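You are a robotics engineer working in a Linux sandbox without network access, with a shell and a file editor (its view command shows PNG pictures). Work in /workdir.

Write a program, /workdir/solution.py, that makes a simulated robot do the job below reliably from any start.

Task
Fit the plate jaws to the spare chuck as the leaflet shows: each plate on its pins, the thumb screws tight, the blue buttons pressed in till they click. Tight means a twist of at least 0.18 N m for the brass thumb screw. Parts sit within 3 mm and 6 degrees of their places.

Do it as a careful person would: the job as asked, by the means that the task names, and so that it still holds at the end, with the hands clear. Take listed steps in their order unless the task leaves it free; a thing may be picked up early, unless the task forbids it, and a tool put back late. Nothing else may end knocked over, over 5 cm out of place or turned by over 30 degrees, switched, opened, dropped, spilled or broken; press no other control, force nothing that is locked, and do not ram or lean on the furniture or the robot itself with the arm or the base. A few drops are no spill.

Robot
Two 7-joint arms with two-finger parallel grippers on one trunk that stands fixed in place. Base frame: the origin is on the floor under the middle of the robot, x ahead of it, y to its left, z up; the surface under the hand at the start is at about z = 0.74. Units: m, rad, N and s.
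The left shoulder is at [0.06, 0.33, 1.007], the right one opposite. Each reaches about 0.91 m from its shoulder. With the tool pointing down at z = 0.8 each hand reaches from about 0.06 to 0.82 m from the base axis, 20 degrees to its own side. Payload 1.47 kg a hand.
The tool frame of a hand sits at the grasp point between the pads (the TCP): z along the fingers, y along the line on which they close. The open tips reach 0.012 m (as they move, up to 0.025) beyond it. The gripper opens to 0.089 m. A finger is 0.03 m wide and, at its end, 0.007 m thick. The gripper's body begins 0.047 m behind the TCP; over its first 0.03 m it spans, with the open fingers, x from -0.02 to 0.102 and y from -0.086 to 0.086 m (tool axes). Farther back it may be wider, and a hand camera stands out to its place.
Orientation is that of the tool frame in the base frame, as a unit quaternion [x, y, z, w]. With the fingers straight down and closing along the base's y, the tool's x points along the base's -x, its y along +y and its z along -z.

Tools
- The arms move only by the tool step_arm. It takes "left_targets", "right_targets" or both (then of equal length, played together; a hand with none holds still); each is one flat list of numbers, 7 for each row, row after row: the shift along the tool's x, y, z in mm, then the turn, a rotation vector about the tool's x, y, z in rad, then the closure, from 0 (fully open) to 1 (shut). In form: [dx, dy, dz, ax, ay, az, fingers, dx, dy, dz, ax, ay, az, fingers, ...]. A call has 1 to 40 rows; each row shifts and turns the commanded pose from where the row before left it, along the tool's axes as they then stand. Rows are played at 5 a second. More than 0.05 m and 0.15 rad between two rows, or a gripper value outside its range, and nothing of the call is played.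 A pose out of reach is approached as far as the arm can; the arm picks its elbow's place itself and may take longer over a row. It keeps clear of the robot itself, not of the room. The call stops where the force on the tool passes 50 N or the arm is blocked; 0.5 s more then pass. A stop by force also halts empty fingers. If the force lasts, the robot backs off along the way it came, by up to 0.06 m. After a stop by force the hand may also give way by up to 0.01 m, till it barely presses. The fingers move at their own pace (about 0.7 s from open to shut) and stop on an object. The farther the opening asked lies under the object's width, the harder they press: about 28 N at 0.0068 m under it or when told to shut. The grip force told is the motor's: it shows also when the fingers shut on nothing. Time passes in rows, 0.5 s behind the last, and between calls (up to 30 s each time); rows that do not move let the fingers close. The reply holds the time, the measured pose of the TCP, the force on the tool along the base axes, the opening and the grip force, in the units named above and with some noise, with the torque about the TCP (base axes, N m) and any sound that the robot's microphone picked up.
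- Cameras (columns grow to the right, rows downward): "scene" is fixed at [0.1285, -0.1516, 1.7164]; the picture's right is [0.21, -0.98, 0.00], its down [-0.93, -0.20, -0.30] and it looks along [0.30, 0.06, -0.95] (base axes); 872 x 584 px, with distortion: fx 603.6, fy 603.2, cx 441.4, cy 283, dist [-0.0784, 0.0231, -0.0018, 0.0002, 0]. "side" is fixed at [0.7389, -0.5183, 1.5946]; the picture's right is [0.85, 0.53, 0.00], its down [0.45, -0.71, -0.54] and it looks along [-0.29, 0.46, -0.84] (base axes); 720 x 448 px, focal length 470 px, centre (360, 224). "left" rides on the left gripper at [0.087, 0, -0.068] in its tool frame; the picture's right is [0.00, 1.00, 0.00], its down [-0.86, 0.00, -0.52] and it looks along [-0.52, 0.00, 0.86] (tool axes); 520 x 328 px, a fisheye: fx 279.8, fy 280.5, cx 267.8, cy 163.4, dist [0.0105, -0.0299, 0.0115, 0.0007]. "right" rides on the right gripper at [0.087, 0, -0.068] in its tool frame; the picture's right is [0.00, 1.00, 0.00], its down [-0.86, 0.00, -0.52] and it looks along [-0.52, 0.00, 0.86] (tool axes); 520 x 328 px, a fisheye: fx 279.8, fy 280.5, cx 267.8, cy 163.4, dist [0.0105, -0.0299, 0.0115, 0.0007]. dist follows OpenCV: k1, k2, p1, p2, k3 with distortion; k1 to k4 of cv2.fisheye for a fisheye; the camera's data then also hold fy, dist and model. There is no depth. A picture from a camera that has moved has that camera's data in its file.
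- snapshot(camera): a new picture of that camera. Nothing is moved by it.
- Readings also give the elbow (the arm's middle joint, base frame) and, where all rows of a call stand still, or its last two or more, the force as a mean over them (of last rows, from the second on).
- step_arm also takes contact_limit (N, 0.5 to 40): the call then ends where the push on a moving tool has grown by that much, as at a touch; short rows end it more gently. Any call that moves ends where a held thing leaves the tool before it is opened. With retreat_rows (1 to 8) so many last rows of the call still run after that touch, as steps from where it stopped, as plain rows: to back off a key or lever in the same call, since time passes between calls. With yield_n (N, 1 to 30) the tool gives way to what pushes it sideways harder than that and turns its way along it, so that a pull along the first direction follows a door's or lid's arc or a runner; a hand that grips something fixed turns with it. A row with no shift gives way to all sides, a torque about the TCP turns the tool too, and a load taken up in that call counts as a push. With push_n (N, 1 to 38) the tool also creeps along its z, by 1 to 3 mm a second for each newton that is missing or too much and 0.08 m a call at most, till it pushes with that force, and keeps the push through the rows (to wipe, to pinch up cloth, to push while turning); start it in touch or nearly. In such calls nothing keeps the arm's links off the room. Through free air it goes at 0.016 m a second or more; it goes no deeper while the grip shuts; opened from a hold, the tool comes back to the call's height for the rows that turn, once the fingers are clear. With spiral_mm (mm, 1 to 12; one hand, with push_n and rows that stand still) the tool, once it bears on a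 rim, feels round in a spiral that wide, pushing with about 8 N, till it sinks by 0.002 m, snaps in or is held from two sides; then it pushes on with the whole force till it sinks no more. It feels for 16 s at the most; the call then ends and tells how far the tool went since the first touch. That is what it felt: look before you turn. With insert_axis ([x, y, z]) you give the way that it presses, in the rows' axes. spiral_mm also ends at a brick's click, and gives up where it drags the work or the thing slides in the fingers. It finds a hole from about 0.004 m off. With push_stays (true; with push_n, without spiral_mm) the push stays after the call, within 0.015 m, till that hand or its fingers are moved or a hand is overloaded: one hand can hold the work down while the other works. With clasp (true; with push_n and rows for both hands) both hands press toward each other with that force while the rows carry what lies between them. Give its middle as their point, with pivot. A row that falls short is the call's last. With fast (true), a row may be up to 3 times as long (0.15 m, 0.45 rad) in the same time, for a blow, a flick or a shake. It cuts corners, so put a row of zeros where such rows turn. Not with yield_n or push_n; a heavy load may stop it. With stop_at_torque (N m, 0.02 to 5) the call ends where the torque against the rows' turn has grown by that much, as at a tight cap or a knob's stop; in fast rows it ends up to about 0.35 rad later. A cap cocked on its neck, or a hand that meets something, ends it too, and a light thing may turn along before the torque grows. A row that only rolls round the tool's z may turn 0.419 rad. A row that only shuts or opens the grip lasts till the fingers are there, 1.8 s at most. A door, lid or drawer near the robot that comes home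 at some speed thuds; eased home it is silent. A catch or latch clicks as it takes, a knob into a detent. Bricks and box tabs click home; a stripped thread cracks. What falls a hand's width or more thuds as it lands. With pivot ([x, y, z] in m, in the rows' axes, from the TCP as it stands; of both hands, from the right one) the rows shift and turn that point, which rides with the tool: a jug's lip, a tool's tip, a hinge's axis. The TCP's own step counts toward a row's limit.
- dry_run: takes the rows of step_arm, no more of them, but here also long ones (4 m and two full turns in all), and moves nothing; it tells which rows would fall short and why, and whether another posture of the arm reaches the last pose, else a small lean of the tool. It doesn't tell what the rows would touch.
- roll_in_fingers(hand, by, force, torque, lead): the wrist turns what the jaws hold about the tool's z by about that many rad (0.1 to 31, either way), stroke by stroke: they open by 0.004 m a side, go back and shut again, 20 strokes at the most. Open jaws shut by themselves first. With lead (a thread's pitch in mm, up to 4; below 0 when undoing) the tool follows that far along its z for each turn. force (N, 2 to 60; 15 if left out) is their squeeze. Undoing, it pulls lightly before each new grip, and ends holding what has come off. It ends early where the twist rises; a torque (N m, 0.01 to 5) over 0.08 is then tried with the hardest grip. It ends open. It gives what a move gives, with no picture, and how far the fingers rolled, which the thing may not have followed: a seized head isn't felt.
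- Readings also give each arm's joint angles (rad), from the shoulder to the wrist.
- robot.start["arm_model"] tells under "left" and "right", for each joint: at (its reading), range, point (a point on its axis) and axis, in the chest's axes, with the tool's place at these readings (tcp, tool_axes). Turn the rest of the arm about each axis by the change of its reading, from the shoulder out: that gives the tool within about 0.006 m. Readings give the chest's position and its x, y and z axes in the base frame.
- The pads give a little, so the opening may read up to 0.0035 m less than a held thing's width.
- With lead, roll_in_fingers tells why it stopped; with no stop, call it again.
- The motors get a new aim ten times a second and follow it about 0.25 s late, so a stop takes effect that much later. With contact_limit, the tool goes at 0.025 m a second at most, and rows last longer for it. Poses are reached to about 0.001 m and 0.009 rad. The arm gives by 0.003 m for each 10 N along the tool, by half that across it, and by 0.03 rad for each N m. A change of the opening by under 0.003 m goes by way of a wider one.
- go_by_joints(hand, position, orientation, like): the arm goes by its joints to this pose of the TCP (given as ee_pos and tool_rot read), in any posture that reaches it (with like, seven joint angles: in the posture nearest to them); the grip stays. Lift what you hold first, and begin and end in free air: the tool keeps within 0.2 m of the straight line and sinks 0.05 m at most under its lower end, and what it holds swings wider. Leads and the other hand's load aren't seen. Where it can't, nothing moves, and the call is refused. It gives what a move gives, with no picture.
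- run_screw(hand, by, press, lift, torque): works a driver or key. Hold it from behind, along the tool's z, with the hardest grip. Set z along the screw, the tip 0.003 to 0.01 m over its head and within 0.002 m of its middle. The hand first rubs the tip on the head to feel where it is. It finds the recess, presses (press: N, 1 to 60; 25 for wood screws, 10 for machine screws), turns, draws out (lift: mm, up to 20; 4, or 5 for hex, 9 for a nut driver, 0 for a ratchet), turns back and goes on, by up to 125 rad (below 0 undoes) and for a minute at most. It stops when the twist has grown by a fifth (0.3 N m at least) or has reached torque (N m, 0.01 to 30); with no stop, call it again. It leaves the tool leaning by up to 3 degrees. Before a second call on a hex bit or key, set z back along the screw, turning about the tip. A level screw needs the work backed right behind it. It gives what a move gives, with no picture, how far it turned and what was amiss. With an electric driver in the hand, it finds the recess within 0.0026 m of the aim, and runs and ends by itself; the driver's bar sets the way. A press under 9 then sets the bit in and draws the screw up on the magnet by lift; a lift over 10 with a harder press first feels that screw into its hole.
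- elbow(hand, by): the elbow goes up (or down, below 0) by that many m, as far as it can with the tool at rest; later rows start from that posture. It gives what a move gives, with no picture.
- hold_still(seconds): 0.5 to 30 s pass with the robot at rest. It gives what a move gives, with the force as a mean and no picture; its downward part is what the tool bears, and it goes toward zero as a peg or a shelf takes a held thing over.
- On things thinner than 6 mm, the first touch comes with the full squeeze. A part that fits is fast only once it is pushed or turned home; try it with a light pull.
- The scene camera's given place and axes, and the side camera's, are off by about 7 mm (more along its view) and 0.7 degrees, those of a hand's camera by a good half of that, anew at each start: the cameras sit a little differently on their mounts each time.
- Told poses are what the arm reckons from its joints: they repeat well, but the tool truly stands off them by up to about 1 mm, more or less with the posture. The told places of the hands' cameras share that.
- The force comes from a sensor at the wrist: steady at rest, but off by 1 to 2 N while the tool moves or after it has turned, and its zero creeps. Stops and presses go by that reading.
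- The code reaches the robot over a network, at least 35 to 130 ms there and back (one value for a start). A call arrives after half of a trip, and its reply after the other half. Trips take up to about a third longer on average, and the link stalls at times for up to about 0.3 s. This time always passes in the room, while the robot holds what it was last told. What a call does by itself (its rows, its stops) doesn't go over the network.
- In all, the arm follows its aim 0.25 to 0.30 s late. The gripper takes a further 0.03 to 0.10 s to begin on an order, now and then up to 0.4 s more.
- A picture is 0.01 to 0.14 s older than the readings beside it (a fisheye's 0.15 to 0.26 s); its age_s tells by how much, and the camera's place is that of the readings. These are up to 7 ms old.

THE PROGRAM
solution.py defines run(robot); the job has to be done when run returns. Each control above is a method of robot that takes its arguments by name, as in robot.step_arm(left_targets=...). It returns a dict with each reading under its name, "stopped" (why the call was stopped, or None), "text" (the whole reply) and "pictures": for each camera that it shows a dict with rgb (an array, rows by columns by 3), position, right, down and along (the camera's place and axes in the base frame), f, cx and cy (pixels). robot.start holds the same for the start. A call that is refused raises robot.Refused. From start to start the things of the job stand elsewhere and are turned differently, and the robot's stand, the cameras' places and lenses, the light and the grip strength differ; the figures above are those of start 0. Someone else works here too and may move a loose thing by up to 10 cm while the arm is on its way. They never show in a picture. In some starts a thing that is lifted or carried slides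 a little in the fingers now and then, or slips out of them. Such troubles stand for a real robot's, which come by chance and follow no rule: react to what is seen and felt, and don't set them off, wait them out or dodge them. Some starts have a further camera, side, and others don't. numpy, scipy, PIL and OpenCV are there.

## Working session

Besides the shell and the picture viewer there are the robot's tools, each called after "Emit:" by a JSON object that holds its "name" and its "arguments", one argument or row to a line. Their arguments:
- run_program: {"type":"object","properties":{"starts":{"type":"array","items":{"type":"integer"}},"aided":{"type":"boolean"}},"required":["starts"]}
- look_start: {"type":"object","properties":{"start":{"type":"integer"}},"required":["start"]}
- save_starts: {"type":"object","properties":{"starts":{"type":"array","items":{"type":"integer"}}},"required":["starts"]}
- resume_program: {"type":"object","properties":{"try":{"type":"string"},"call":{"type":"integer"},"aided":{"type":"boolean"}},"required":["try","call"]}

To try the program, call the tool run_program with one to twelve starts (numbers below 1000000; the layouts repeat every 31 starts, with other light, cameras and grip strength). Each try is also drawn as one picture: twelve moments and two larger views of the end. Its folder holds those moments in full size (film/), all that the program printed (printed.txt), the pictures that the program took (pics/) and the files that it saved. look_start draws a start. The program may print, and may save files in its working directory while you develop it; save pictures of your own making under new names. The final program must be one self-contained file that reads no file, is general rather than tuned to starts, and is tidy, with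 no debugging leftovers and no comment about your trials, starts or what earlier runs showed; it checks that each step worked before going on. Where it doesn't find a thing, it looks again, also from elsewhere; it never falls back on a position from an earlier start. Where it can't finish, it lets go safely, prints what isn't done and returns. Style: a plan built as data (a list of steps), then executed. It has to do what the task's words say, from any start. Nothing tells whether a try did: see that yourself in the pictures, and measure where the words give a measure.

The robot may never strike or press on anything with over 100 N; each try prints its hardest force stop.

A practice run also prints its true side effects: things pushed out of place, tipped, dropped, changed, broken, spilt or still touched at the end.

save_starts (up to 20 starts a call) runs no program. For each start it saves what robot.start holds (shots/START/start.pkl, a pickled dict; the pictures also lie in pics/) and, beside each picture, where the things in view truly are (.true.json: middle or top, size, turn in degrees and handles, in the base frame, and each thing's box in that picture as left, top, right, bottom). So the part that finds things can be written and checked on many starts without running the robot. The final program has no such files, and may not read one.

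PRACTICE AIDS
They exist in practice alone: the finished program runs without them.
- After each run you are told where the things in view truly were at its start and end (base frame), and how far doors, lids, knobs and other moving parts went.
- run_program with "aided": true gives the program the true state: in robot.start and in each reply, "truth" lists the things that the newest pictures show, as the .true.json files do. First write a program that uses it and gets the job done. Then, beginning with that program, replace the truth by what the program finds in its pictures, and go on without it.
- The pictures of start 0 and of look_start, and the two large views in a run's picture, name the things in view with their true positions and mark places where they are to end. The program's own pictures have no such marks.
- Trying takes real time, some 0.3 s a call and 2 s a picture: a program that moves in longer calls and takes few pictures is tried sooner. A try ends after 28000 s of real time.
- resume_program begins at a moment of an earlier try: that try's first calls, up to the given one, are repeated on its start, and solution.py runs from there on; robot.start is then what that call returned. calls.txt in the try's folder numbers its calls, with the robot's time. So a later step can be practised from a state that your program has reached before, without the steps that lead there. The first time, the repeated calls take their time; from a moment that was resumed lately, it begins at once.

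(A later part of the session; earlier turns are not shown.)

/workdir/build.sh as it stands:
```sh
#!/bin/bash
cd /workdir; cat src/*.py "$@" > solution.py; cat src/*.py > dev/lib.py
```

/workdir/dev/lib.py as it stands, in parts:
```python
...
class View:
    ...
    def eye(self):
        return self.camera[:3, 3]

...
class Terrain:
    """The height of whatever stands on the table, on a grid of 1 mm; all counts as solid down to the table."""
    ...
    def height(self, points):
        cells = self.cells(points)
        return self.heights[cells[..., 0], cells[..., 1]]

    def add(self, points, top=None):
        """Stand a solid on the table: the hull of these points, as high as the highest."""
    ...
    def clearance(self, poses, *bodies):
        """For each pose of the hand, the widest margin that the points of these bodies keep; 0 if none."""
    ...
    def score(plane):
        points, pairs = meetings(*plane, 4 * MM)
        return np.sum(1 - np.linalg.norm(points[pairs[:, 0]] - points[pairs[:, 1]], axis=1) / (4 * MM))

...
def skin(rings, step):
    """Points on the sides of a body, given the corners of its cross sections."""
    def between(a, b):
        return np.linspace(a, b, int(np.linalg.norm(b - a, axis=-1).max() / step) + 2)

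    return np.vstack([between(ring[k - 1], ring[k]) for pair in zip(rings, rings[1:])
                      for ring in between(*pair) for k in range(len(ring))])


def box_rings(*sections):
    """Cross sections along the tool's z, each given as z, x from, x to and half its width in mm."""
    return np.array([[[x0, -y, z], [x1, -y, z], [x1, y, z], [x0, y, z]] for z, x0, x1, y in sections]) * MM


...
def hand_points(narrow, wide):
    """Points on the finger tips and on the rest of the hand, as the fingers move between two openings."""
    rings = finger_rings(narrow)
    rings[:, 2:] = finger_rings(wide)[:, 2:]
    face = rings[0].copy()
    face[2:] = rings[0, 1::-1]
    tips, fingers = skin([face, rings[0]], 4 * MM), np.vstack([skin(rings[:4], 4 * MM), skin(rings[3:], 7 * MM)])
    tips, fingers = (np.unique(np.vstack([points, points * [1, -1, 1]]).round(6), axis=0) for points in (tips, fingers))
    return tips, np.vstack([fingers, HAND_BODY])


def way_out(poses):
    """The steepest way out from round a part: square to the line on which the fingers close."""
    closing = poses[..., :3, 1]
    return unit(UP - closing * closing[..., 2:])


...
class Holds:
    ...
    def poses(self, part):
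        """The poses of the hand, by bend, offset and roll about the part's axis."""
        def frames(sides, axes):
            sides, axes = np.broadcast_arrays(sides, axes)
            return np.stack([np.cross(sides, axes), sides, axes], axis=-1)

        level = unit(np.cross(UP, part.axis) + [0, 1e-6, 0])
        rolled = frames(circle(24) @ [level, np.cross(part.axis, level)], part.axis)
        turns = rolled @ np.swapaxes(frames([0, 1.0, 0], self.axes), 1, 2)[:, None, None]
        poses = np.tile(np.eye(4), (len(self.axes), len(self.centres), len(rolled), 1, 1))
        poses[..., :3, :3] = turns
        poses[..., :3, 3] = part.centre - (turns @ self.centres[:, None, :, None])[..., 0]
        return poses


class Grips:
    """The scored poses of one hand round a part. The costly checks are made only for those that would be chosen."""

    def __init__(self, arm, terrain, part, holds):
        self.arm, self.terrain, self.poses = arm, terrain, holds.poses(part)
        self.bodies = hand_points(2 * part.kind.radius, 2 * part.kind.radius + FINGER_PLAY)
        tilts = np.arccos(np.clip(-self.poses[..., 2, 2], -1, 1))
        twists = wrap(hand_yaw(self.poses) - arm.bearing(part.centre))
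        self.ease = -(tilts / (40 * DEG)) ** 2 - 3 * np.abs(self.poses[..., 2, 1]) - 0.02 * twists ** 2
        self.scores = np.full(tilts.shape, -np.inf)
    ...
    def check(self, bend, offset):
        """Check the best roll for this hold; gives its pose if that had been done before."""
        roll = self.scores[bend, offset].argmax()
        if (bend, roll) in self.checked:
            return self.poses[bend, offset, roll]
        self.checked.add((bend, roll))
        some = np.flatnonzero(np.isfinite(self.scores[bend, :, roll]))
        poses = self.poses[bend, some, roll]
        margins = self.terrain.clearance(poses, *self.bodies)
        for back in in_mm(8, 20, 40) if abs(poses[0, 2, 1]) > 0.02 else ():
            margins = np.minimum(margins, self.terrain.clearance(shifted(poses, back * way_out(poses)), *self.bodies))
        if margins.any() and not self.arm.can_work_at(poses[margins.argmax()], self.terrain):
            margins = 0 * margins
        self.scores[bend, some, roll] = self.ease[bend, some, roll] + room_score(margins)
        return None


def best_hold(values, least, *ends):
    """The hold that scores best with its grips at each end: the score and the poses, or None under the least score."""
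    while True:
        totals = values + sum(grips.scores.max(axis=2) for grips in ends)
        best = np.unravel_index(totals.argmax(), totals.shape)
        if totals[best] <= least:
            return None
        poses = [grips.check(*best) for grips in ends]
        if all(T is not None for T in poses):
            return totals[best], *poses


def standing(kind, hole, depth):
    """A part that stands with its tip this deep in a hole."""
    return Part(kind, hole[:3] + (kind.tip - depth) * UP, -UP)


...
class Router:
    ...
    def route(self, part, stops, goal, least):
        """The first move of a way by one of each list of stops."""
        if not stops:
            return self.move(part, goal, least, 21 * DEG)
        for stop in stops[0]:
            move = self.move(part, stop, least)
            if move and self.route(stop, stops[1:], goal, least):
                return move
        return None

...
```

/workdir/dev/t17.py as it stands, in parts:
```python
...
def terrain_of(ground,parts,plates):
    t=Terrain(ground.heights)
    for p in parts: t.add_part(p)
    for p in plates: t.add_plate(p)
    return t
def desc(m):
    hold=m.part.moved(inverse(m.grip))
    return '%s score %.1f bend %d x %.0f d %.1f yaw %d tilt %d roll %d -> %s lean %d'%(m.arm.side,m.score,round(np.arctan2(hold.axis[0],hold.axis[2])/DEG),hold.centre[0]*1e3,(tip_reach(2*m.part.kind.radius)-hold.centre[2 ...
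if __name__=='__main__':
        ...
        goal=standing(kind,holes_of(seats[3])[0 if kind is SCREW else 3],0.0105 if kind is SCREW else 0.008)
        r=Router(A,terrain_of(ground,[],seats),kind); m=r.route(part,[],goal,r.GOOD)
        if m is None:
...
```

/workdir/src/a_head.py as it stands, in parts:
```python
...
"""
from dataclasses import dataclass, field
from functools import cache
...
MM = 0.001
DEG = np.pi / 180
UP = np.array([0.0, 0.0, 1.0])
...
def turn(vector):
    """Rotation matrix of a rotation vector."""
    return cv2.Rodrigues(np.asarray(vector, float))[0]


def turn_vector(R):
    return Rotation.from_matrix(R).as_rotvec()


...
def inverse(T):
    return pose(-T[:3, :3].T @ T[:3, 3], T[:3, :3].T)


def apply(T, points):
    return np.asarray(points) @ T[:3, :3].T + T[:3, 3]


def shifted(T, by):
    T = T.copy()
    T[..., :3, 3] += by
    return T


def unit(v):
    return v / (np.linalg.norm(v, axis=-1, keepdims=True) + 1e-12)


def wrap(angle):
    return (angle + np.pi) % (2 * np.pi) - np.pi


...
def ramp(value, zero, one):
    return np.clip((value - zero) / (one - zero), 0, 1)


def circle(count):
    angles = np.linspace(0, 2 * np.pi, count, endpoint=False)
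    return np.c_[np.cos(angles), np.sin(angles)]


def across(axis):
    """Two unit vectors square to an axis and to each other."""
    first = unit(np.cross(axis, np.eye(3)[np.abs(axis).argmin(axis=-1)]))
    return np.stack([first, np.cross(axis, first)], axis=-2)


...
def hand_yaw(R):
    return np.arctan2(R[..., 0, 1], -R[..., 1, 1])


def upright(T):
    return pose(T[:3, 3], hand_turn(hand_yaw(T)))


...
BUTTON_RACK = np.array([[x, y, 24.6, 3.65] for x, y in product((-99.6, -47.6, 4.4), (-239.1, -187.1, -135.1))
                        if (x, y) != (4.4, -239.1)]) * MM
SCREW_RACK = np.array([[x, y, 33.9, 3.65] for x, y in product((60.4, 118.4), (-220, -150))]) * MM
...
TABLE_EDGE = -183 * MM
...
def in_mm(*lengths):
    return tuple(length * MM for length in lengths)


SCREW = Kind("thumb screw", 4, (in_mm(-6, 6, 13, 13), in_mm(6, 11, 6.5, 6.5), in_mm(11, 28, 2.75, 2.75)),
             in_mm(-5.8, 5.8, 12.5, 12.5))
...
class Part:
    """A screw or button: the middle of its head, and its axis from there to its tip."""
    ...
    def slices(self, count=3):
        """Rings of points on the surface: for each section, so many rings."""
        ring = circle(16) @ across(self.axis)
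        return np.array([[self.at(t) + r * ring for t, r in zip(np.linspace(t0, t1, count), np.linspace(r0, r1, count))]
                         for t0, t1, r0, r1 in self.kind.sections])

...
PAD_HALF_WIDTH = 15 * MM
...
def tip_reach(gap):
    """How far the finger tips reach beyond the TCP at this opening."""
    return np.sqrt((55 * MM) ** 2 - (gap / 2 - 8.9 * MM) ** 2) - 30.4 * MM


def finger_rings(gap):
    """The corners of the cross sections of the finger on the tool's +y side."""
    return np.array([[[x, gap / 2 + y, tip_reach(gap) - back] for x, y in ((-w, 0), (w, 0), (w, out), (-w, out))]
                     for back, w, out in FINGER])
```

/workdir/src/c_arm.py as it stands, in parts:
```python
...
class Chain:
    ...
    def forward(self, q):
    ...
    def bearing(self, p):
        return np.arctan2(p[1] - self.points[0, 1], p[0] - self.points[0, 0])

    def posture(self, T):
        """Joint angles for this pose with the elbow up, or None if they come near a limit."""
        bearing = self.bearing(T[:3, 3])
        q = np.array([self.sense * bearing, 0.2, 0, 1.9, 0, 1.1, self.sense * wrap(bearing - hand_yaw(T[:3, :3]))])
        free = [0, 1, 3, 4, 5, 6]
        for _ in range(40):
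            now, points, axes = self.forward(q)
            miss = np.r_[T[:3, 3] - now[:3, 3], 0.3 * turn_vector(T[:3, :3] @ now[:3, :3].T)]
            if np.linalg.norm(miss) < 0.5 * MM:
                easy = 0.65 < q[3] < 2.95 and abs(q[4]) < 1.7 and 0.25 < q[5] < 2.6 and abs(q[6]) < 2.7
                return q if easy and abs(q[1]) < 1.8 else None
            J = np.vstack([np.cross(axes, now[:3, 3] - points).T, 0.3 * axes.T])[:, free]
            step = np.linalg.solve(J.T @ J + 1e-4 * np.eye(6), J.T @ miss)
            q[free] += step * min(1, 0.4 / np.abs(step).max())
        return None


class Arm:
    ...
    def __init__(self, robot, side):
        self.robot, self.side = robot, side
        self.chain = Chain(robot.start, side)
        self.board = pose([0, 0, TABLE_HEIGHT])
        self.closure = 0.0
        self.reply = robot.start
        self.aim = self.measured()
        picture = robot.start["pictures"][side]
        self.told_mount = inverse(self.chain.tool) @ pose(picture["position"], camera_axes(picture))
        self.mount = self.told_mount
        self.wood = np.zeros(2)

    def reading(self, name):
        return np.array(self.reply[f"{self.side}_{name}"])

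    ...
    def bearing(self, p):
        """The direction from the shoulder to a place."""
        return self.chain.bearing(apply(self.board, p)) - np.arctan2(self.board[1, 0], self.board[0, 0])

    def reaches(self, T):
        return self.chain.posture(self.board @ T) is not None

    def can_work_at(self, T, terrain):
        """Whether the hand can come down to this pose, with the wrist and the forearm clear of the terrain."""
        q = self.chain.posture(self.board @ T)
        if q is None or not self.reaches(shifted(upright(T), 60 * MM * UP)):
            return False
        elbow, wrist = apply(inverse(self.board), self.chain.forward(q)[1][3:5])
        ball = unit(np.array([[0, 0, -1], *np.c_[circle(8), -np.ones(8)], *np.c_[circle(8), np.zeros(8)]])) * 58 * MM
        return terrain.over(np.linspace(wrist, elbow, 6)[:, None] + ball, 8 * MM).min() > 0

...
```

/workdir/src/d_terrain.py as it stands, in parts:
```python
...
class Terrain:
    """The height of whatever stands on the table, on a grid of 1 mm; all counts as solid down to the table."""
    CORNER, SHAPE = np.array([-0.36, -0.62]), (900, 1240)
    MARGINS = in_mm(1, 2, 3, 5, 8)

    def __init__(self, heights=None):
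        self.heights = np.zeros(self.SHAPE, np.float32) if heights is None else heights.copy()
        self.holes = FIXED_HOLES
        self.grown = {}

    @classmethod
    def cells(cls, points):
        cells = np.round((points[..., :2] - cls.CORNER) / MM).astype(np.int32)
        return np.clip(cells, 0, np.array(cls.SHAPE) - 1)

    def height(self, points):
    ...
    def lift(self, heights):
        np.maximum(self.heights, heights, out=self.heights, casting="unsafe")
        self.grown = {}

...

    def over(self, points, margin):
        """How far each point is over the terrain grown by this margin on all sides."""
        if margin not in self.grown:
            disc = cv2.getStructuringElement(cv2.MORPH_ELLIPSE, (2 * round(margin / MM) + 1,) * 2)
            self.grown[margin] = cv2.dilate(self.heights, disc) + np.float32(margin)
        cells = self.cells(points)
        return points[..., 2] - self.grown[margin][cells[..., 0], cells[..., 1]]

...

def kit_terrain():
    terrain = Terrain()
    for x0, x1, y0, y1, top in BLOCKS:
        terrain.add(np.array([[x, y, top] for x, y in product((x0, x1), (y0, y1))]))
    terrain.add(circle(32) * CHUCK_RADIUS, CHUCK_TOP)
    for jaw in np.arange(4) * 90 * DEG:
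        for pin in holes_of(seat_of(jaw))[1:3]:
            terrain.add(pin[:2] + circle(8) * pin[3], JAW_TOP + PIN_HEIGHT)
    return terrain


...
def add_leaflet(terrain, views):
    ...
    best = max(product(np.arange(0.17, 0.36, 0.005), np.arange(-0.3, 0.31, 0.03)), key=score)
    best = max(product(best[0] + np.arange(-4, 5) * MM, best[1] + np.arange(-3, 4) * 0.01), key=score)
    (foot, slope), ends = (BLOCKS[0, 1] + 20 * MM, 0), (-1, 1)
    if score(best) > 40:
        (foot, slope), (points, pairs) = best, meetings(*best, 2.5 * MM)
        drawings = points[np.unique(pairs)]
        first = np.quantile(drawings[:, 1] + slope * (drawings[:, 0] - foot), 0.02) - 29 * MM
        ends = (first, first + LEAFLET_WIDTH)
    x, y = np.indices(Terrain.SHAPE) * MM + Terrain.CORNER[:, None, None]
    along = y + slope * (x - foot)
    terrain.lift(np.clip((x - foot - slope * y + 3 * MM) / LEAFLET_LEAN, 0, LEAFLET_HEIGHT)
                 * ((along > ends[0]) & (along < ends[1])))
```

```bash
cd /workdir && cat > src/g_grips.py <<'EOF'
# ---------------------------------------------------------------- choosing how to hold a part

BENDS = np.arange(-170, 181, 10) * DEG
OFFSETS = np.array([[x, 0, -depth] for x, depth in
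                    product(range(-16, 17, 4), (-9.5, -7.7, -5.5, -3.5, -1.5, 0.5, 2, 3.5, 5.5))]) * MM
STEEPEST = 70 * DEG
FINGER_PLAY = 9 * MM


def skin(rings, step):
    """Points on the sides of a body, given the corners of its cross sections."""
    def between(a, b):
        return np.linspace(a, b, int(np.linalg.norm(b - a, axis=-1).max() / step) + 2)

    return np.vstack([between(ring[k - 1], ring[k]) for pair in zip(rings, rings[1:])
                      for ring in between(*pair) for k in range(len(ring))])


def box_rings(*sections):
    """Cross sections along the tool's z, each given as z, x from, x to and half its width in mm."""
    return np.array([[[x0, -y, z], [x1, -y, z], [x1, y, z], [x0, y, z]] for z, x0, x1, y in sections]) * MM


HAND_BODY = np.vstack([skin(rings, 9 * MM) for rings in (
    box_rings((-43, 0, 0, 54), (-43, -24, 24, 54), (-75, -28, 28, 54), (-100, -39, 39, 48), (-215, -46, 46, 46)),
    box_rings((-80, -35, -35, 20), (-80, -60, -35, 20), (-122, -60, -35, 20)),
    box_rings((-62, 90, 94, 30), (-73, 25, 100, 30), (-86, 25, 106, 30), (-125, 25, 80, 30)))])


@cache
def hand_points(narrow, wide):
    """Points on the finger tips and on the rest of the hand, as the fingers move between two openings."""
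    rings = finger_rings(narrow)
    rings[:, 2:] = finger_rings(wide)[:, 2:]
    face = rings[0].copy()
    face[2:] = rings[0, 1::-1]
    tips, fingers = skin([face, rings[0]], 4 * MM), np.vstack([skin(rings[:4], 4 * MM), skin(rings[3:], 7 * MM)])
    tips, fingers = (np.unique(np.vstack([points, points * [1, -1, 1]]).round(6), axis=0) for points in (tips, fingers))
    return tips, np.vstack([fingers, HAND_BODY])


def way_out(poses):
    """The steepest way out from round a part: square to the line on which the fingers close."""
    closing = poses[..., :3, 1]
    return unit(UP - closing * closing[..., 2:])


def room_score(margins):
    return np.where(margins > 0, np.interp(margins, Terrain.MARGINS, (-6, -3, -1.5, -0.5, 0)), -np.inf)


@dataclass(eq=False)
class Holds:
    """Ways to pinch a part, in the tool's frame: its axis by bend; its centre and a score by bend and offset."""
    width: float
    axes: np.ndarray
    centres: np.ndarray
    firmness: np.ndarray

    @classmethod
    def pinching(cls, kind, width, axes, along, contacts):
        """The holds at a place along the axis; contacts are the points round it that the pads could touch."""
        reach = tip_reach(width)
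        middles = OFFSETS + reach * UP
        touched = middles[:, None] + contacts[:, None]
        inside = np.minimum(PAD_HALF_WIDTH - np.abs(touched[..., 0]), reach - touched[..., 2])
        surfaces = np.array([Part(kind, -along * axis, axis).slices().reshape(-1, 3) for axis in axes])
        too_wide = np.where(np.abs(surfaces[..., 1]) > width / 2 + 0.5 * MM, surfaces[..., 2], np.inf).min(axis=1)
        usable = (inside.max(axis=-1) > 2.5 * MM) & (too_wide[:, None] + OFFSETS[:, 2] > MM)
        firmness = np.where(usable, 7 * np.sqrt(ramp(inside, 0, 4 * MM).mean(axis=-1)), -np.inf)
        return cls(width, axes, middles - along * axes[:, None], firmness)

    @classmethod
    def only(cls, held, width):
        return cls(width, held.axis[None], held.centre[None, None], np.zeros((1, 1)))

    def poses(self, part):
        """The poses of the hand, by bend, offset and roll about the part's axis."""
        def frames(sides, axes):
            sides, axes = np.broadcast_arrays(sides, axes)
            return np.stack([np.cross(sides, axes), sides, axes], axis=-1)

        level = unit(np.cross(UP, part.axis) + [0, 1e-6, 0])
        rolled = frames(circle(24) @ [level, np.cross(part.axis, level)], part.axis)
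        turns = rolled @ np.swapaxes(frames(across(self.axes)[:, 0], self.axes), 1, 2)[:, None, None]
        poses = np.tile(np.eye(4), (*self.firmness.shape, len(rolled), 1, 1))
        poses[..., :3, :3] = turns
        poses[..., :3, 3] = part.centre - (turns @ self.centres[:, :, None, :, None])[..., 0]
        return poses


@cache
def holds_for(kind):
    """A part is held across its head; in tight places also across its shank or by the faces of its head."""
    (t0, t1, radius, _), (s0, s1, thin, _) = kind.sections[0], kind.sections[-1]
    bent, line = np.c_[np.sin(BENDS), 0 * BENDS, np.cos(BENDS)], np.linspace(-0.45, 0.45, 9)[:, None]
    ring = np.insert(circle(12), 1, 0, axis=1) * 0.85 * radius
    return (Holds.pinching(kind, 2 * radius, bent, 0, bent[:, None] * line * (t1 - t0)),
            Holds.pinching(kind, 2 * thin, bent, (s0 + s1) / 2, bent[:, None] * line * (s1 - s0)),
            Holds.pinching(kind, t1 - t0, np.array([[0, 1.0, 0], [0, -1.0, 0]]), 0, np.array([ring, ring])))


class Grips:
    """The scored poses of one hand round a part. The costly checks are made only for those that would be chosen."""

    def __init__(self, arm, terrain, part, holds):
        self.arm, self.terrain, self.poses = arm, terrain, holds.poses(part)
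        self.bodies = hand_points(holds.width, holds.width + FINGER_PLAY)
        tilts, rolls = np.arccos(np.clip(-self.poses[..., 2, 2], -1, 1)), np.abs(self.poses[..., 2, 1])
        twists = wrap(hand_yaw(self.poses) - arm.bearing(part.centre))
        self.ease = -(tilts / (40 * DEG)) ** 2 - 3 * rolls - 0.02 * twists ** 2
        self.scores = np.full(tilts.shape, -np.inf)
        some = (tilts < STEEPEST) & (rolls < 0.75) & np.isfinite(holds.firmness)[..., None]
        self.scores[some] = self.ease[some] + room_score(terrain.clearance(self.poses[some], self.bodies[0][::3]))
        self.checked = set()

    def check(self, bend, offset):
        """Check the best roll for this hold; gives its pose if that had been done before."""
        roll = self.scores[bend, offset].argmax()
        if (bend, roll) in self.checked:
            return self.poses[bend, offset, roll]
        self.checked.add((bend, roll))
        some = np.flatnonzero(np.isfinite(self.scores[bend, :, roll]))
        poses = self.poses[bend, some, roll]
        margins = self.terrain.clearance(poses, *self.bodies)
        for back in in_mm(8, 20, 40) if abs(poses[0, 2, 1]) > 0.02 else ():
            margins = np.minimum(margins, self.terrain.clearance(shifted(poses, back * way_out(poses)), *self.bodies))
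        if margins.any() and not self.arm.can_work_at(poses[margins.argmax()], self.terrain):
            margins = 0 * margins
        self.scores[bend, some, roll] = self.ease[bend, some, roll] + room_score(margins)
        return None


def best_hold(values, least, *ends):
    """The hold that scores best with its grips at each end: the score and the poses, or None under the least score."""
    while True:
        totals = values + sum(grips.scores.max(axis=2) for grips in ends)
        best = np.unravel_index(totals.argmax(), totals.shape)
        if totals[best] <= least:
            return None
        poses = [grips.check(*best) for grips in ends]
        if all(T is not None for T in poses):
            return totals[best], *poses


def standing(kind, hole, depth):
    """A part that stands with its tip this deep in a hole."""
    return Part(kind, hole[:3] + (kind.tip - depth) * UP, -UP)


@dataclass
class Move:
    score: float
    arm: Arm
    part: Part
    grip: np.ndarray
    width: float
    target: Part


class Router:
    """Finds the way for a part. On it the part may be set on a flat place or stood in a rack, to be gripped anew."""
    GOOD, FAIR, ANY = 0.0, -3.5, -20.0
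    # At the racks' edges, where a steep hand has room: x, y and the direction of the part's tip.
    FLAT_PLACES = ((89, -232, 90), (-21, -249, 90), (-73, -249, 90), (-110, -161, 0), (-110, -213, 0), (89, -138, -90))

    def __init__(self, arms, terrain, kind):
        self.arms, self.terrain, self.holds, self.known = arms, terrain, holds_for(kind), {}

        def crowding(place, reach):
            around = place[:2] + np.vstack([circle(32) * r for r in np.arange(0, reach, 3 * MM)])
            return np.mean(terrain.height(around) > place[2] + MM)

        holes = SCREW_RACK if kind is SCREW else np.vstack([BUTTON_RACK, SCREW_RACK])
        holes = sorted((hole for hole in holes if not crowding(hole, 18 * MM)), key=lambda hole: crowding(hole, 70 * MM))
        self.stands = [standing(kind, hole, 0.6 * (kind.tip - kind.shoulder)) for hole in holes]
        self.flats = []
        for x, y, heading in self.FLAT_PLACES:
            place, tip = np.array([x * MM, y * MM, SCREW_RACK[0, 2] if x > 30 else BUTTON_RACK[0, 2]]), turn(heading * DEG * UP)[:, 0]
            if not crowding(place + 8 * MM * tip, 24 * MM):
                self.flats += [Part(kind, place + kind.radius * UP, tip),
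                               Part(kind, place + 5 * MM * tip - kind.sections[0][0] * UP, UP)]

    def grips(self, *key):
        if key not in self.known:
            self.known[key] = Grips(key[0], self.terrain, *key[1:])
        return self.known[key]

    def move(self, part, target, least, bend=np.pi):
        """The best single move that bends the hand no more than this from the part's axis; earlier choices are preferred."""
        best = None
        for holds, arm in product(self.holds[:1 if target.lean < 45 * DEG else None], self.arms):
            values = np.where(holds.axes[:, 2:] >= np.cos(bend), holds.firmness, -np.inf)
            if values.max() > least and best_hold(values, least, self.grips(arm, part, holds)):
                found = best_hold(values, least, self.grips(arm, part, holds), self.grips(arm, target, holds))
                if found:
                    best, least = Move(found[0], arm, part, found[1], holds.width, target), found[0] + 2
        return best

    def route(self, part, stops, goal, least):
        """The first move of a way by one of each list of stops."""
        if not stops:
            return self.move(part, goal, least, 21 * DEG)
        for stop in stops[0]:
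            move = self.move(part, stop, least)
            if move and self.route(stop, stops[1:], goal, least):
                return move
        return None

    def first_move(self, part, goal, direct=True):
        ways = [[], [self.stands], [self.flats, self.stands], [self.flats, self.flats, self.stands]][0 if direct else 1:]
        moves = (self.route(part, stops, goal, least) for least in (self.GOOD, self.FAIR, self.ANY) for stops in ways)
        return next(filter(None, moves), None)

EOF
./build.sh; python - <<'EOF'
p='/workdir/dev/t17.py'; s=open(p).read()
s=s.replace("return '%s score %.1f bend","return '%s w%.0f score %.1f bend").replace("%(m.arm.side,m.score,","%(m.arm.side,m.width*1e3,m.score,").replace("tip_reach(2*m.part.kind.radius)","tip_reach(m.width)")
s+='''        while m is not None and m.target.centre[2]<0.08 and m.target.lean>0.1:
            t=time.time(); m=r.first_move(m.target,goal,False); print('            then',desc(m) if m else 'NONE','%.1fs'%(time.time()-t))
'''
open(p,'w').write(s)
EOF
time python dev/t17.py 0 2 35
```

```text
023_start0 12
   PARK thumb [147. -93.  26.] lean 64 h -108 | right w12 score -2.2 bend -180 x 0 d -7.7 yaw -18 tilt 13 roll -25 -> [  89. -138.   47.] lean 90 h -90 19.2s
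            then right w26 score 6.5 bend -90 x 4 d 3.5 yaw 90 tilt 0 roll 0 -> [  89. -232.   47.] lean 90 h 90 1.0s
            then right w26 score 0.3 bend 30 x -8 d 0.5 yaw 90 tilt 59 roll 0 -> [  60. -220.   52.] lean 0 0.0s
   PARK thumb [  48. -305.    6.] lean 179 h -99 | right w6 score 3.8 bend -170 x 15 d -13.7 yaw -98 tilt -10 roll 0 -> [  89. -227.   40.] lean 180 h 0 26.7s
            then right w6 score 0.9 bend -150 x 2 d -16.4 yaw 0 tilt -29 roll 0 -> [  89. -232.   47.] lean 90 h 90 0.0s
            then right w26 score 0.3 bend 30 x -8 d 0.5 yaw 90 tilt 59 roll 0 -> [  60. -220.   52.] lean 0 0.0s
   PARK thumb [-94.  15.  40.] lean 0 h -82 | right w26 score 6.2 bend 0 x 8 d 5.5 yaw 7 tilt 0 roll 0 -> [  60. -220.   52.] lean 0 0.4s
   PARK butto [-162.  -87.    9.] lean 85 h 3 | left w20 score -3.0 bend 30 x -8 d -3.5 yaw 3 tilt 55 roll 0 -> [-100. -187.   37.] lean 0 7.0s
   PARK butto [ -89. -303.    9.] lean 179 h 57 | right w5 score 4.4 bend -180 x 8 d -11.0 yaw -92 tilt 0 roll 0 -> [  89. -227.   43.] lean 180 h 0 41.6s
            then right w20 score -7.9 bend -150 x -8 d -3.5 yaw -90 tilt -29 roll 0 -> [  89. -232.   44.] lean 90 h 90 1.9s
            then right w20 score -3.3 bend 30 x -8 d -3.5 yaw 90 tilt 59 roll 0 -> [-100. -239.   37.] lean 0 3.5s
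   PARK butto [-163.  -10.    9.] lean 84 h 0 | left w20 score -2.6 bend 20 x -8 d -1.5 yaw 0 tilt 64 roll 0 -> [-100. -187.   37.] lean 0 7.0s
   PARK butto [-162. -236.    9.] lean 84 h -1 | right w20 score 1.2 bend 110 x 12 d 3.5 yaw -1 tilt -25 roll 0 -> [  89. -232.   44.] lean 90 h 90 7.1s
            then right w20 score -3.3 bend 30 x -8 d -3.5 yaw 90 tilt 59 roll 0 -> [-100. -187.   37.] lean 0 0.9s
023_start2 12
        thumb [  21. -169.   38.] lean 38 h 3 | left w26 score 4.5 bend 10 x -8 d 3.5 yaw 3 tilt 28 roll 0 -> [ -0. -54.  99.] lean 0 3.1s
        butto [-55. -92.  29.] lean 0 h -54 | right w20 score 1.0 bend 0 x 12 d 0.5 yaw 65 tilt 0 roll 0 -> [-36. -75.  91.] lean 0 0.6s
        butto [-137.  -89.   29.] lean 0 h -55 | left w20 score 4.8 bend 0 x 0 d 3.5 yaw -70 tilt 0 roll 0 -> [-36. -75.  91.] lean 0 5.7s
   PARK butto [-165. -218.    9.] lean 83 h 33 | left w20 score 3.8 bend -90 x -12 d 3.5 yaw -146 tilt 6 roll 0 -> [-110. -161.   35.] lean 90 h 0 8.9s
            then left w20 score -3.3 bend 30 x -8 d -3.5 yaw 0 tilt 59 roll 0 -> [-100. -187.   37.] lean 0 0.3s
023_start35 12
        thumb [  20. -211.   38.] lean 40 h -2 | right w26 score 2.9 bend 20 x -8 d 2.0 yaw 9 tilt 19 roll 9 -> [ -0. -54.  99.] lean 0 0.9s
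        butto [  66. -100.   29.] lean 0 h 13 | right w20 score 0.9 bend -10 x 0 d 0.5 yaw 103 tilt 9 roll 0 -> [-36. -75.  91.] lean 0 1.0s
        butto [-46. -98.  29.] lean 0 h -65 | right w20 score 2.5 bend 0 x 12 d 0.5 yaw 69 tilt 0 roll 0 -> [-36. -75.  91.] lean 0 0.4s
        butto [-92. -49.  29.] lean 0 h -43 | right w20 score -2.8 bend -10 x 8 d -1.5 yaw 32 tilt 10 roll 0 -> [-36. -75.  91.] lean 0 0.8s
        butto [151. -52.  28.] lean 0 h -17 | right w20 score 2.7 bend 0 x 12 d 3.5 yaw -2 tilt 0 roll 0 -> [-36. -75.  91.] lean 0 0.5s
   PARK butto [-160. -248.    8.] lean 83 h -16 | left w20 score -2.8 bend 30 x -8 d -3.5 yaw -16 tilt 53 roll 0 -> [-100. -239.   37.] lean 0 4.2s
real	2m36.391s
user	2m33.145s
sys	0m1.197s
```

```bash
cd /workdir && python - <<'EOF'
p='/workdir/src/g_grips.py'; s=open(p).read()
i=s.index('@dataclass\nclass Move:')
s=s[:i]+'''@dataclass
class Move:
    risk: float
    arm: Arm
    part: Part
    grip: np.ndarray
    width: float
    target: Part


class Router:
    """Finds the least risky way for a part to a hole. On the way it may be set down at stops, to be gripped anew."""
    LEAST, EASY, MOST = 3.0, 8.5, 70.0
    # At the racks' edges, where a steep hand has room: x, y and the direction of the part's tip.
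    FLAT_PLACES = ((89, -232, 90), (-21, -249, 90), (-73, -249, 90), (-110, -161, 0), (-110, -213, 0), (89, -138, -90))

    def __init__(self, arms, terrain, goal):
        self.arms, self.terrain, self.goal, self.known = arms, terrain, goal, {}
        kind = goal.kind

        def crowding(place, reach):
            around = place[:2] + np.vstack([circle(32) * r for r in np.arange(0, reach, 3 * MM)])
            return np.mean(terrain.height(around) > place[2] + MM)

        holes = SCREW_RACK if kind is SCREW else np.vstack([BUTTON_RACK, SCREW_RACK])
        holes = sorted((hole for hole in holes if not crowding(hole, 18 * MM)), key=lambda hole: crowding(hole, 70 * MM))
        stands, beds, tops = [standing(kind, hole, 0.6 * (kind.tip - kind.shoulder)) for hole in holes], [], []
        for x, y, heading in self.FLAT_PLACES:
            place = np.array([x * MM, y * MM, (SCREW_RACK if x > 30 else BUTTON_RACK)[0, 2]])
            tip = turn(heading * DEG * UP)[:, 0]
            if not crowding(place + 8 * MM * tip, 24 * MM):
                beds.append(Part(kind, place + (kind.radius + 1.5 * MM) * UP, tip))
                tops.append(Part(kind, place + 5 * MM * tip - kind.sections[0][0] * UP, UP))
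        self.stops = stands, beds, tops

    def remembered(self, make, *key):
        if key not in self.known:
            self.known[key] = make(*key)
        return self.known[key]

    def move(self, part, target, most):
        """The best single move under this risk; the head's sides and the first arm are preferred."""
        best, bend = None, 21 * DEG if target is self.goal else np.pi
        for holds, arm in product(holds_for(part.kind)[:1 if target.lean < 45 * DEG else None], self.arms):
            values = np.where(holds.axes[:, 2:] >= np.cos(bend), holds.firmness, -np.inf) - self.LEAST
            ends = [self.remembered(Grips, arm, self.terrain, part, holds)] if values.max() > -most else []
            if ends and best_hold(values, -most, *ends):
                found = best_hold(values, -most, *ends, self.remembered(Grips, arm, self.terrain, target, holds))
                if found:
                    best, most = Move(-found[0], arm, part, found[1], holds.width, target), -found[0] - 2
        return best

    def route(self, part, levels=3, direct=True):
        """The first move of the best way by so many levels of stops, with the risk of the whole way; or None."""
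        best = self.move(part, self.goal, self.MOST) if direct else None
        for level, stops in enumerate(self.stops[:levels]):
            tried = 0
            for stop in stops:
                most = best.risk - 1 if best else self.MOST
                if tried == 2 or most < (level + 2) * self.LEAST + 3 * level:
                    break
                onward = self.remembered(self.route, stop, level, level == 0)
                move = onward and self.move(part, stop, most - onward.risk)
                tried += bool(onward and (move or best))
                if move:
                    best = replace(move, risk=move.risk + onward.risk)
        return best

'''
s=s.replace("7 * np.sqrt(ramp(inside, 0, 4 * MM).mean(axis=-1)), -np.inf)","8 * np.sqrt(ramp(inside, 0, 4 * MM).mean(axis=-1)) - 8 - doubt, -np.inf)")
s=s.replace("def pinching(cls, kind, width, axes, along, contacts):","def pinching(cls, kind, width, axes, along, contacts, doubt=0):")
s=s.replace("bent[:, None] * line * (s1 - s0)),","bent[:, None] * line * (s1 - s0), 2),").replace("np.array([ring, ring])))","np.array([ring, ring]), 1))")
s=s.replace("-(tilts / (40 * DEG)) ** 2","-(tilts / (50 * DEG)) ** 2")
open(p,'w').write(s)
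p='/workdir/src/a_head.py'; s=open(p).read()
s=s.replace("import dataclass, field","import dataclass, field, replace")
open(p,'w').write(s)
p='/workdir/src/d_terrain.py'; s=open(p).read()
s=s.replace('"""How far each point is over the terrain grown by this margin on all sides."""','"""How far each point is over the terrain, grown sideways by this margin and upwards by less."""')
s=s.replace("+ np.float32(margin)","+ np.float32(0.4 * (margin + MM))")
open(p,'w').write(s)
p='/workdir/dev/t17.py'; s=open(p).read()
i=s.index("        r=Router(A,terrain_of(ground,[],seats)")
s=s[:i].replace("score %.1f","risk %.1f").replace("m.score","m.risk")+'''        r=Router(A,terrain_of(ground,[],seats),goal); m=r.move(part,goal,r.EASY)
        if m is None:
            r=Router(A,terrain_of(ground,[p for p in parts if p is not part],plates),goal); m=r.route(part,3,False); tag='PARK'
        else:
            r=Router(A,terrain_of(ground,[p for p in parts if p is not part],seats),goal); m=r.route(part); tag='    '
        if tag=='PARK' or m is None or m.risk>7 or m.arm.side=='left': print('  ',tag,kind.name[:5],(part.centre*1e3).round(),'lean %d h %d'%(part.lean/DEG,np.arctan2(part.axis[1],part.axis[0])/DEG),'|',desc(m) if m else 'NONE!!!!','%.1fs'%(time.time()-t),flush=True)
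        while m is not None and m.target.centre[2]<0.08 and m.target.lean>0.1:
            t=time.time(); m=r.route(m.target,1 if m.target.lean<2 else 2,False); print('            then',desc(m) if m else 'NONE','%.1fs'%(time.time()-t))
'''
open(p,'w').write(s)
EOF
./build.sh; python -m cProfile -s tottime dev/t17.py 0 2 35 | head -60 | cut -c1-200
```

```text
023_start0 12
   PARK thumb [147. -93.  26.] lean 64 h -108 | right w12 risk 23.7 bend -180 x 0 d -7.7 yaw -18 tilt 13 roll -25 -> [  89. -138.   48.] lean 90 h -90 45.0s
            then right w26 risk 11.6 bend 50 x 0 d 2.0 yaw -90 tilt 39 roll 0 -> [  60. -220.   52.] lean 0 0.0s
   PARK thumb [  48. -305.    6.] lean 179 h -99 | right w6 risk 23.4 bend -150 x 2 d -18.4 yaw 96 tilt -29 roll 0 -> [  89. -232.   48.] lean 90 h 90 20.5s
            then right w26 risk 10.9 bend 30 x -8 d 3.5 yaw 90 tilt 59 roll 0 -> [  60. -220.   52.] lean 0 0.0s
   PARK thumb [-94.  15.  40.] lean 0 h -82 | right w26 risk 7.8 bend 0 x 4 d 5.5 yaw 7 tilt 0 roll 0 -> [  60. -220.   52.] lean 0 0.4s
   PARK butto [-162.  -87.    9.] lean 85 h 3 | left w20 risk 14.4 bend 20 x -8 d -3.5 yaw 3 tilt 65 roll 0 -> [-100. -187.   37.] lean 0 4.5s
   PARK butto [ -89. -303.    9.] lean 179 h 57 | right w20 risk 33.5 bend -180 x 4 d 5.5 yaw -92 tilt 0 roll 0 -> [  89. -227.   43.] lean 180 h 0 34.2s
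            then right w20 risk 25.7 bend -150 x -8 d -3.5 yaw -90 tilt -29 roll 0 -> [  89. -232.   45.] lean 90 h 90 0.0s
            then right w20 risk 14.2 bend 60 x 12 d 0.5 yaw 90 tilt 29 roll 0 -> [-100. -239.   37.] lean 0 0.0s
   PARK butto [-163.  -10.    9.] lean 84 h 0 | left w20 risk 14.3 bend 20 x -8 d -3.5 yaw 0 tilt 64 roll 0 -> [-100. -187.   37.] lean 0 4.7s
   PARK butto [-162. -236.    9.] lean 84 h -1 | right w20 risk 17.8 bend 90 x 4 d 3.5 yaw -1 tilt -5 roll 0 -> [  89. -232.   45.] lean 90 h 90 5.3s
            then right w20 risk 14.2 bend 60 x 12 d 0.5 yaw 90 tilt 29 roll 0 -> [-100. -187.   37.] lean 0 0.0s
023_start2 12
        thumb [  21. -169.   38.] lean 38 h 3 | left w26 risk 4.3 bend 10 x -8 d 5.5 yaw 3 tilt 28 roll 0 -> [ -0. -54.  99.] lean 0 3.5s
   PARK butto [-55. -92.  29.] lean 0 h -54 | right w20 risk 9.8 bend 20 x 8 d 5.5 yaw -84 tilt -19 roll 0 -> [-100. -187.   37.] lean 0 3.7s
        butto [-137.  -89.   29.] lean 0 h -55 | left w20 risk 4.8 bend 0 x -0 d 5.5 yaw -70 tilt 0 roll 0 -> [-36. -75.  91.] lean 0 5.8s
   PARK butto [-165. -218.    9.] lean 83 h 33 | left w20 risk 18.9 bend -90 x -8 d 5.5 yaw -146 tilt 6 roll 0 -> [-110. -161.   36.] lean 90 h 0 19.3s
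            then left w20 risk 14.4 bend 60 x 8 d 0.5 yaw 0 tilt 29 roll 0 -> [-100. -187.   37.] lean 0 0.0s
023_start35 12
        butto [  66. -100.   29.] lean 0 h 13 | right w20 risk 8.5 bend -10 x 0 d 2.0 yaw 103 tilt 9 roll 0 -> [-36. -75.  91.] lean 0 1.2s
        butto [-46. -98.  29.] lean 0 h -65 | right w20 risk 7.5 bend 0 x 12 d 2.0 yaw 69 tilt 0 roll 0 -> [-36. -75.  91.] lean 0 0.6s
        butto [-92. -49.  29.] lean 0 h -43 | right w20 risk 12.7 bend -10 x 8 d -1.5 yaw 32 tilt 10 roll 0 -> [-36. -75.  91.] lean 0 0.8s
   PARK butto [-160. -248.    8.] lean 83 h -16 | left w20 risk 14.2 bend 20 x -8 d -3.5 yaw -16 tilt 63 roll 0 -> [-100. -239.   37.] lean 0 2.1s
         68846473 function calls (68828293 primitive calls) in 164.040 seconds

   Ordered by: internal time

   ncalls  tottime  percall  cumtime  percall filename:lineno(function)
    11009   26.981    0.002   91.390    0.008 lib.py:679(clearance)
   135182   25.603    0.000   46.331    0.000 lib.py:638(cells)
   135993   17.102    0.000   17.418    0.000 _methods.py:98(_clip)
   128694   13.457    0.000   61.320    0.000 lib.py:671(over)
   176200    8.643    0.000   25.708    0.000 lib.py:432(forward)
  1235351    7.443    0.000    7.443    0.000 {Rodrigues}
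  1045771    5.160    0.000    5.160    0.000 {method 'reduce' of 'numpy.ufunc' objects}
     7753    4.909    0.001   63.055    0.008 lib.py:444(posture)
   175362    4.341    0.000   16.756    0.000 lib.py:33(turn_vector)
  1234949    3.072    0.000    3.223    0.000 lib.py:47(apply)
   175362    3.065    0.000    6.067    0.000 numeric.py:2373(isclose)
  1760063    2.704    0.000    3.720    0.000 _twodim_base_impl.py:176(eye)
   174728    2.263    0.000    7.803    0.000 numeric.py:1556(cross)
   203569    2.004    0.000    2.760    0.000 _index_tricks_impl.py:344(__getitem__)
  1048420    1.945    0.000    3.061    0.000 numeric.py:1420(normalize_axis_tuple)
   130031    1.801    0.000    2.871    0.000 _linalg.py:1689(svd)
      366    1.655    0.005    2.152    0.006 lib.py:1108(poses)
      360    1.637    0.005    1.637    0.005 {dilate}
   135230    1.498    0.000    1.498    0.000 {method 'round' of 'numpy.ndarray' objects}
  1235778    1.495    0.000    3.923    0.000 lib.py:37(pose)
  1257235    1.423    0.000    1.423    0.000 {method 'astype' of 'numpy.ndarray' objects}
   524210    1.345    0.000    5.000    0.000 numeric.py:1482(moveaxis)
   171444    1.086    0.000    2.611    0.000 _linalg.py:382(solve)
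  1423562    0.967    0.000    0.967    0.000 {built-in method numpy.array}
   701448    0.932    0.000    2.484    0.000 fromnumeric.py:89(_wrapreduction_any_all)
  1235351    0.767    0.000    8.588    0.000 lib.py:28(turn)
  3657971    0.699    0.000    0.699    0.000 {built-in method numpy.asarray}
   108260    0.668    0.000    1.519    0.000 _shape_base_impl.py:749(array_split)
  1776638    0.654    0.000    0.654    0.000 {built-in method numpy.zeros}
   175362    0.641    0.000    1.263    0.000 _linalg.py:2380(det)
  3811384    0.633    0.000    0.633    0.000 {method 'append' of 'list' objects}
```

```bash
cd /workdir && python - <<'EOF'
p='/workdir/src/d_terrain.py'; s=open(p).read()
i=s.index('    def over(self, points, margin):'); j=s.index('def kit_terrain')
s=s[:i]+'''    def room(self, points):
        """The widest margin that each point keeps sideways, and a part of it upwards; 0 if none."""
        if self.grown is None:
            discs = [cv2.getStructuringElement(cv2.MORPH_ELLIPSE, (2 * round(margin / MM) + 1,) * 2) for margin in self.MARGINS]
            self.grown = [cv2.dilate(self.heights, disc).ravel() + np.float32(0.4 * (margin + MM))
                          for disc, margin in zip(discs, self.MARGINS)]
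        cells = self.cells(points)
        cells, z = cells[..., 0] * self.SHAPE[1] + cells[..., 1], points[..., 2]
        room = np.full(z.shape, self.MARGINS[-1])
        near = z <= self.grown[-1][cells]
        cells, z = cells[near], z[near]
        room[near] = np.r_[0, self.MARGINS][sum(z > grown[cells] for grown in self.grown)]
        return room

    def clearance(self, poses, points):
        """For each pose of the hand, the widest margin that all these points of it keep."""
        poses, points = poses.astype(np.float32), np.c_[points, np.ones(len(points))].astype(np.float32)
        return np.concatenate([self.room(np.moveaxis(some[:, :3] @ points.T, 1, 2)).min(axis=1)
                               for some in np.array_split(poses, 1 + len(poses) * len(points) // 50000)])


'''+s[j:]
s=s.replace("self.grown = {}","self.grown = None")
s=s.replace('''        cells = np.round((points[..., :2] - cls.CORNER) / MM).astype(np.int32)
        return np.clip(cells, 0, np.array(cls.SHAPE) - 1)
''','''        return np.stack([np.clip((points[..., k] - cls.CORNER[k]) / MM + 0.5, 0, cls.SHAPE[k] - 1).astype(np.int32)
                         for k in (0, 1)], axis=-1)
''')
s=s.replace("CORNER, SHAPE = np.array([-0.36, -0.62]), (900, 1240)","CORNER, SHAPE = (-0.36, -0.62), (900, 1240)")
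s=s.replace("Terrain.CORNER[:, None, None]","np.reshape(Terrain.CORNER, (2, 1, 1))")
s=s.replace('''def kit_terrain():
    terrain = Terrain()
''','''def kit_terrain():
    """The board with its racks and the chuck; beyond the table's near edge a slope keeps the hands off the robot's stand."""
    terrain = Terrain()
    terrain.lift(0.8 * (TABLE_EDGE - 20 * MM - Terrain.CORNER[0] - np.arange(Terrain.SHAPE[0]) * MM)[:, None])
''')
open(p,'w').write(s)
p='/workdir/src/c_arm.py'; s=open(p).read()
s=s.replace("return terrain.over(np.linspace(wrist, elbow, 6)[:, None] + ball, 8 * MM).min() > 0","return terrain.room(np.linspace(wrist, elbow, 6)[:, None] + ball).min() > 5 * MM")
s=s.replace("for _ in range(40):\n            now, points","for _ in range(18):\n            now, points")
s=s.replace("0.3 * turn_vector(T[:3, :3] @ now[:3, :3].T)]","0.3 * cv2.Rodrigues(T[:3, :3] @ now[:3, :3].T)[0][:, 0]]")
s=s.replace('''    def reaches(self, T):
        return self.chain.posture(self.board @ T) is not None
''','''    def posture(self, T):
        """The joint angles for about this pose, or None."""
        T = self.board @ T
        key = tuple(np.round(T[:3] / [0.04, 0.04, 0.04, 20 * MM]).ravel())
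        if key not in self.postures:
            self.postures[key] = self.chain.posture(T)
        return self.postures[key]

    def reaches(self, T):
        return self.posture(T) is not None
''')
s=s.replace('''        q = self.chain.posture(self.board @ T)
        if q is None or not self.reaches(shifted(upright(T), 60 * MM * UP)):
            return False
        elbow, wrist = apply(inverse(self.board), self.chain.forward(q)[1][3:5])
''','''        if not (self.reaches(shifted(upright(T), 60 * MM * UP)) and self.reaches(T)):
            return False
        elbow, wrist = apply(inverse(self.board), self.chain.forward(self.posture(T))[1][3:5])
''')
s=s.replace("        self.wood = np.zeros(2)\n\n    def reading","        self.wood = np.zeros(2)\n        self.postures = {}\n\n    def reading")
open(p,'w').write(s)
p='/workdir/src/g_grips.py'; s=open(p).read()
s=s.replace('''    """Points on the finger tips and on the rest of the hand, as the fingers move between two openings."""''','''    """A few points on the finger tips, and points on the whole hand, as the fingers move between two openings."""''')
s=s.replace("return tips, np.vstack([fingers, HAND_BODY])","return tips[::3], np.vstack([tips, fingers, HAND_BODY])")
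s=s.replace("self.bodies = hand_points(holds.width, holds.width + FINGER_PLAY)","tips, self.body = hand_points(holds.width, holds.width + FINGER_PLAY)")
s=s.replace("self.bodies[0][::3]","tips").replace("*self.bodies","self.body")
s=s.replace("-(tilts / (50 * DEG)) ** 2","-(tilts / (60 * DEG)) ** 2 - (tilts / (55 * DEG)) ** 6")
s=s.replace("some = (tilts < STEEPEST) & (rolls < 0.75) &","some = (tilts < STEEPEST) & (rolls < 0.75) & (self.poses[..., 2, 0] > -0.66) &")
s=s.replace('''                beds.append(Part(kind, place + (kind.radius + 1.5 * MM) * UP, tip))
                tops.append(Part(kind, place + 5 * MM * tip - kind.sections[0][0] * UP, UP))
        self.stops = stands, beds, tops
''','''                bed, top = set_down(kind, place, tip), set_down(kind, place + 5 * MM * tip, UP)
                beds.append((bed, bed, set_down(kind, place - 3 * MM * tip, unit(tip + 0.47 * UP))))
                tops.append((top, top))
        # A stop is the pose in which the part comes to rest, then the poses in which it may be let go.
        self.stops = [(stand, stand) for stand in stands], beds, tops
''')
i=s.index("            for stop in stops:\n                most = best.risk")
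s=s[:i]+'''            for rest, *targets in stops:
                if tried == 2 or (best and best.risk < (2 * level + 2) * self.LEAST + 1):
                    break
                onward = self.remembered(self.route, rest, level, level == 0)
                for target in targets[:1 if part.lean < 120 * DEG else 2] if onward else ():
                    move = self.move(part, target, (best.risk - 1 if best else self.MOST) - onward.risk)
                    if move:
                        best = replace(move, risk=move.risk + onward.risk, rest=rest)
                tried += bool(onward and best)
        return best

'''
s=s.replace("    width: float\n    target: Part\n","    width: float\n    target: Part\n    rest: Part\n").replace("holds.width, target), -found[0] - 2","holds.width, target, target), -found[0] - 2")
s=s.replace('''@dataclass
class Move:''','''def set_down(kind, place, axis):
    """A part with this axis just over a flat place."""
    return Part(kind, place + (MM - Part(kind, np.zeros(3), axis).slices()[..., 2].min()) * UP, axis)


@dataclass
class Move:''')
open(p,'w').write(s)
p='/workdir/dev/t17.py'; s=open(p).read()
s=s.replace("m=r.route(m.target,1 if m.target.lean<2 else 2,False)","m=r.route(m.rest,1 if m.rest.lean<2 else 2,False)")
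open(p,'w').write(s)
EOF
rm dev/cache/w_*; ./build.sh; time python dev/t17.py 0 2 35 | cut -c1-200
```

```text
cloth 1.2 leaflet 0.2 12 4
023_start0 12Traceback (most recent call last):
  File "/workdir/dev/t17.py", line 32, in <module>
    r=Router(A,terrain_of(ground,[],seats),goal); m=r.move(part,goal,r.EASY)
                                                    ~~~~~~^^^^^^^^^^^^^^^^^^
  File "/workdir/dev/lib.py", line 1247, in move
    if ends and best_hold(values, -most, *ends):
                ~~~~~~~~~^^^^^^^^^^^^^^^^^^^^^^
  File "/workdir/dev/lib.py", line 1183, in best_hold
    poses = [grips.check(*best) for grips in ends]
             ~~~~~~~~~~~^^^^^^^
  File "/workdir/dev/lib.py", line 1170, in check
    if margins.any() and not self.arm.can_work_at(poses[margins.argmax()], self.terrain):
                             ~~~~~~~~~~~~~~~~~~~~^^^^^^^^^^^^^^^^^^^^^^^^^^^^^^^^^^^^^^^
  File "/workdir/dev/lib.py", line 515, in can_work_at
    if not (self.reaches(shifted(upright(T), 60 * MM * UP)) and self.reaches(T)):
            ~~~~~~~~~~~~^^^^^^^^^^^^^^^^^^^^^^^^^^^^^^^^^^^
  File "/workdir/dev/lib.py", line 511, in reaches
    return self.posture(T) is not None
           ~~~~~~~~~~~~^^^
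  File "/workdir/dev/lib.py", line 506, in posture
    if key not in self.postures:
                  ^^^^^^^^^^^^^
AttributeError: 'Arm' object has no attribute 'postures'. Did you mean: 'posture'?

real	0m6.272s
user	0m7.071s
sys	0m0.115s
```

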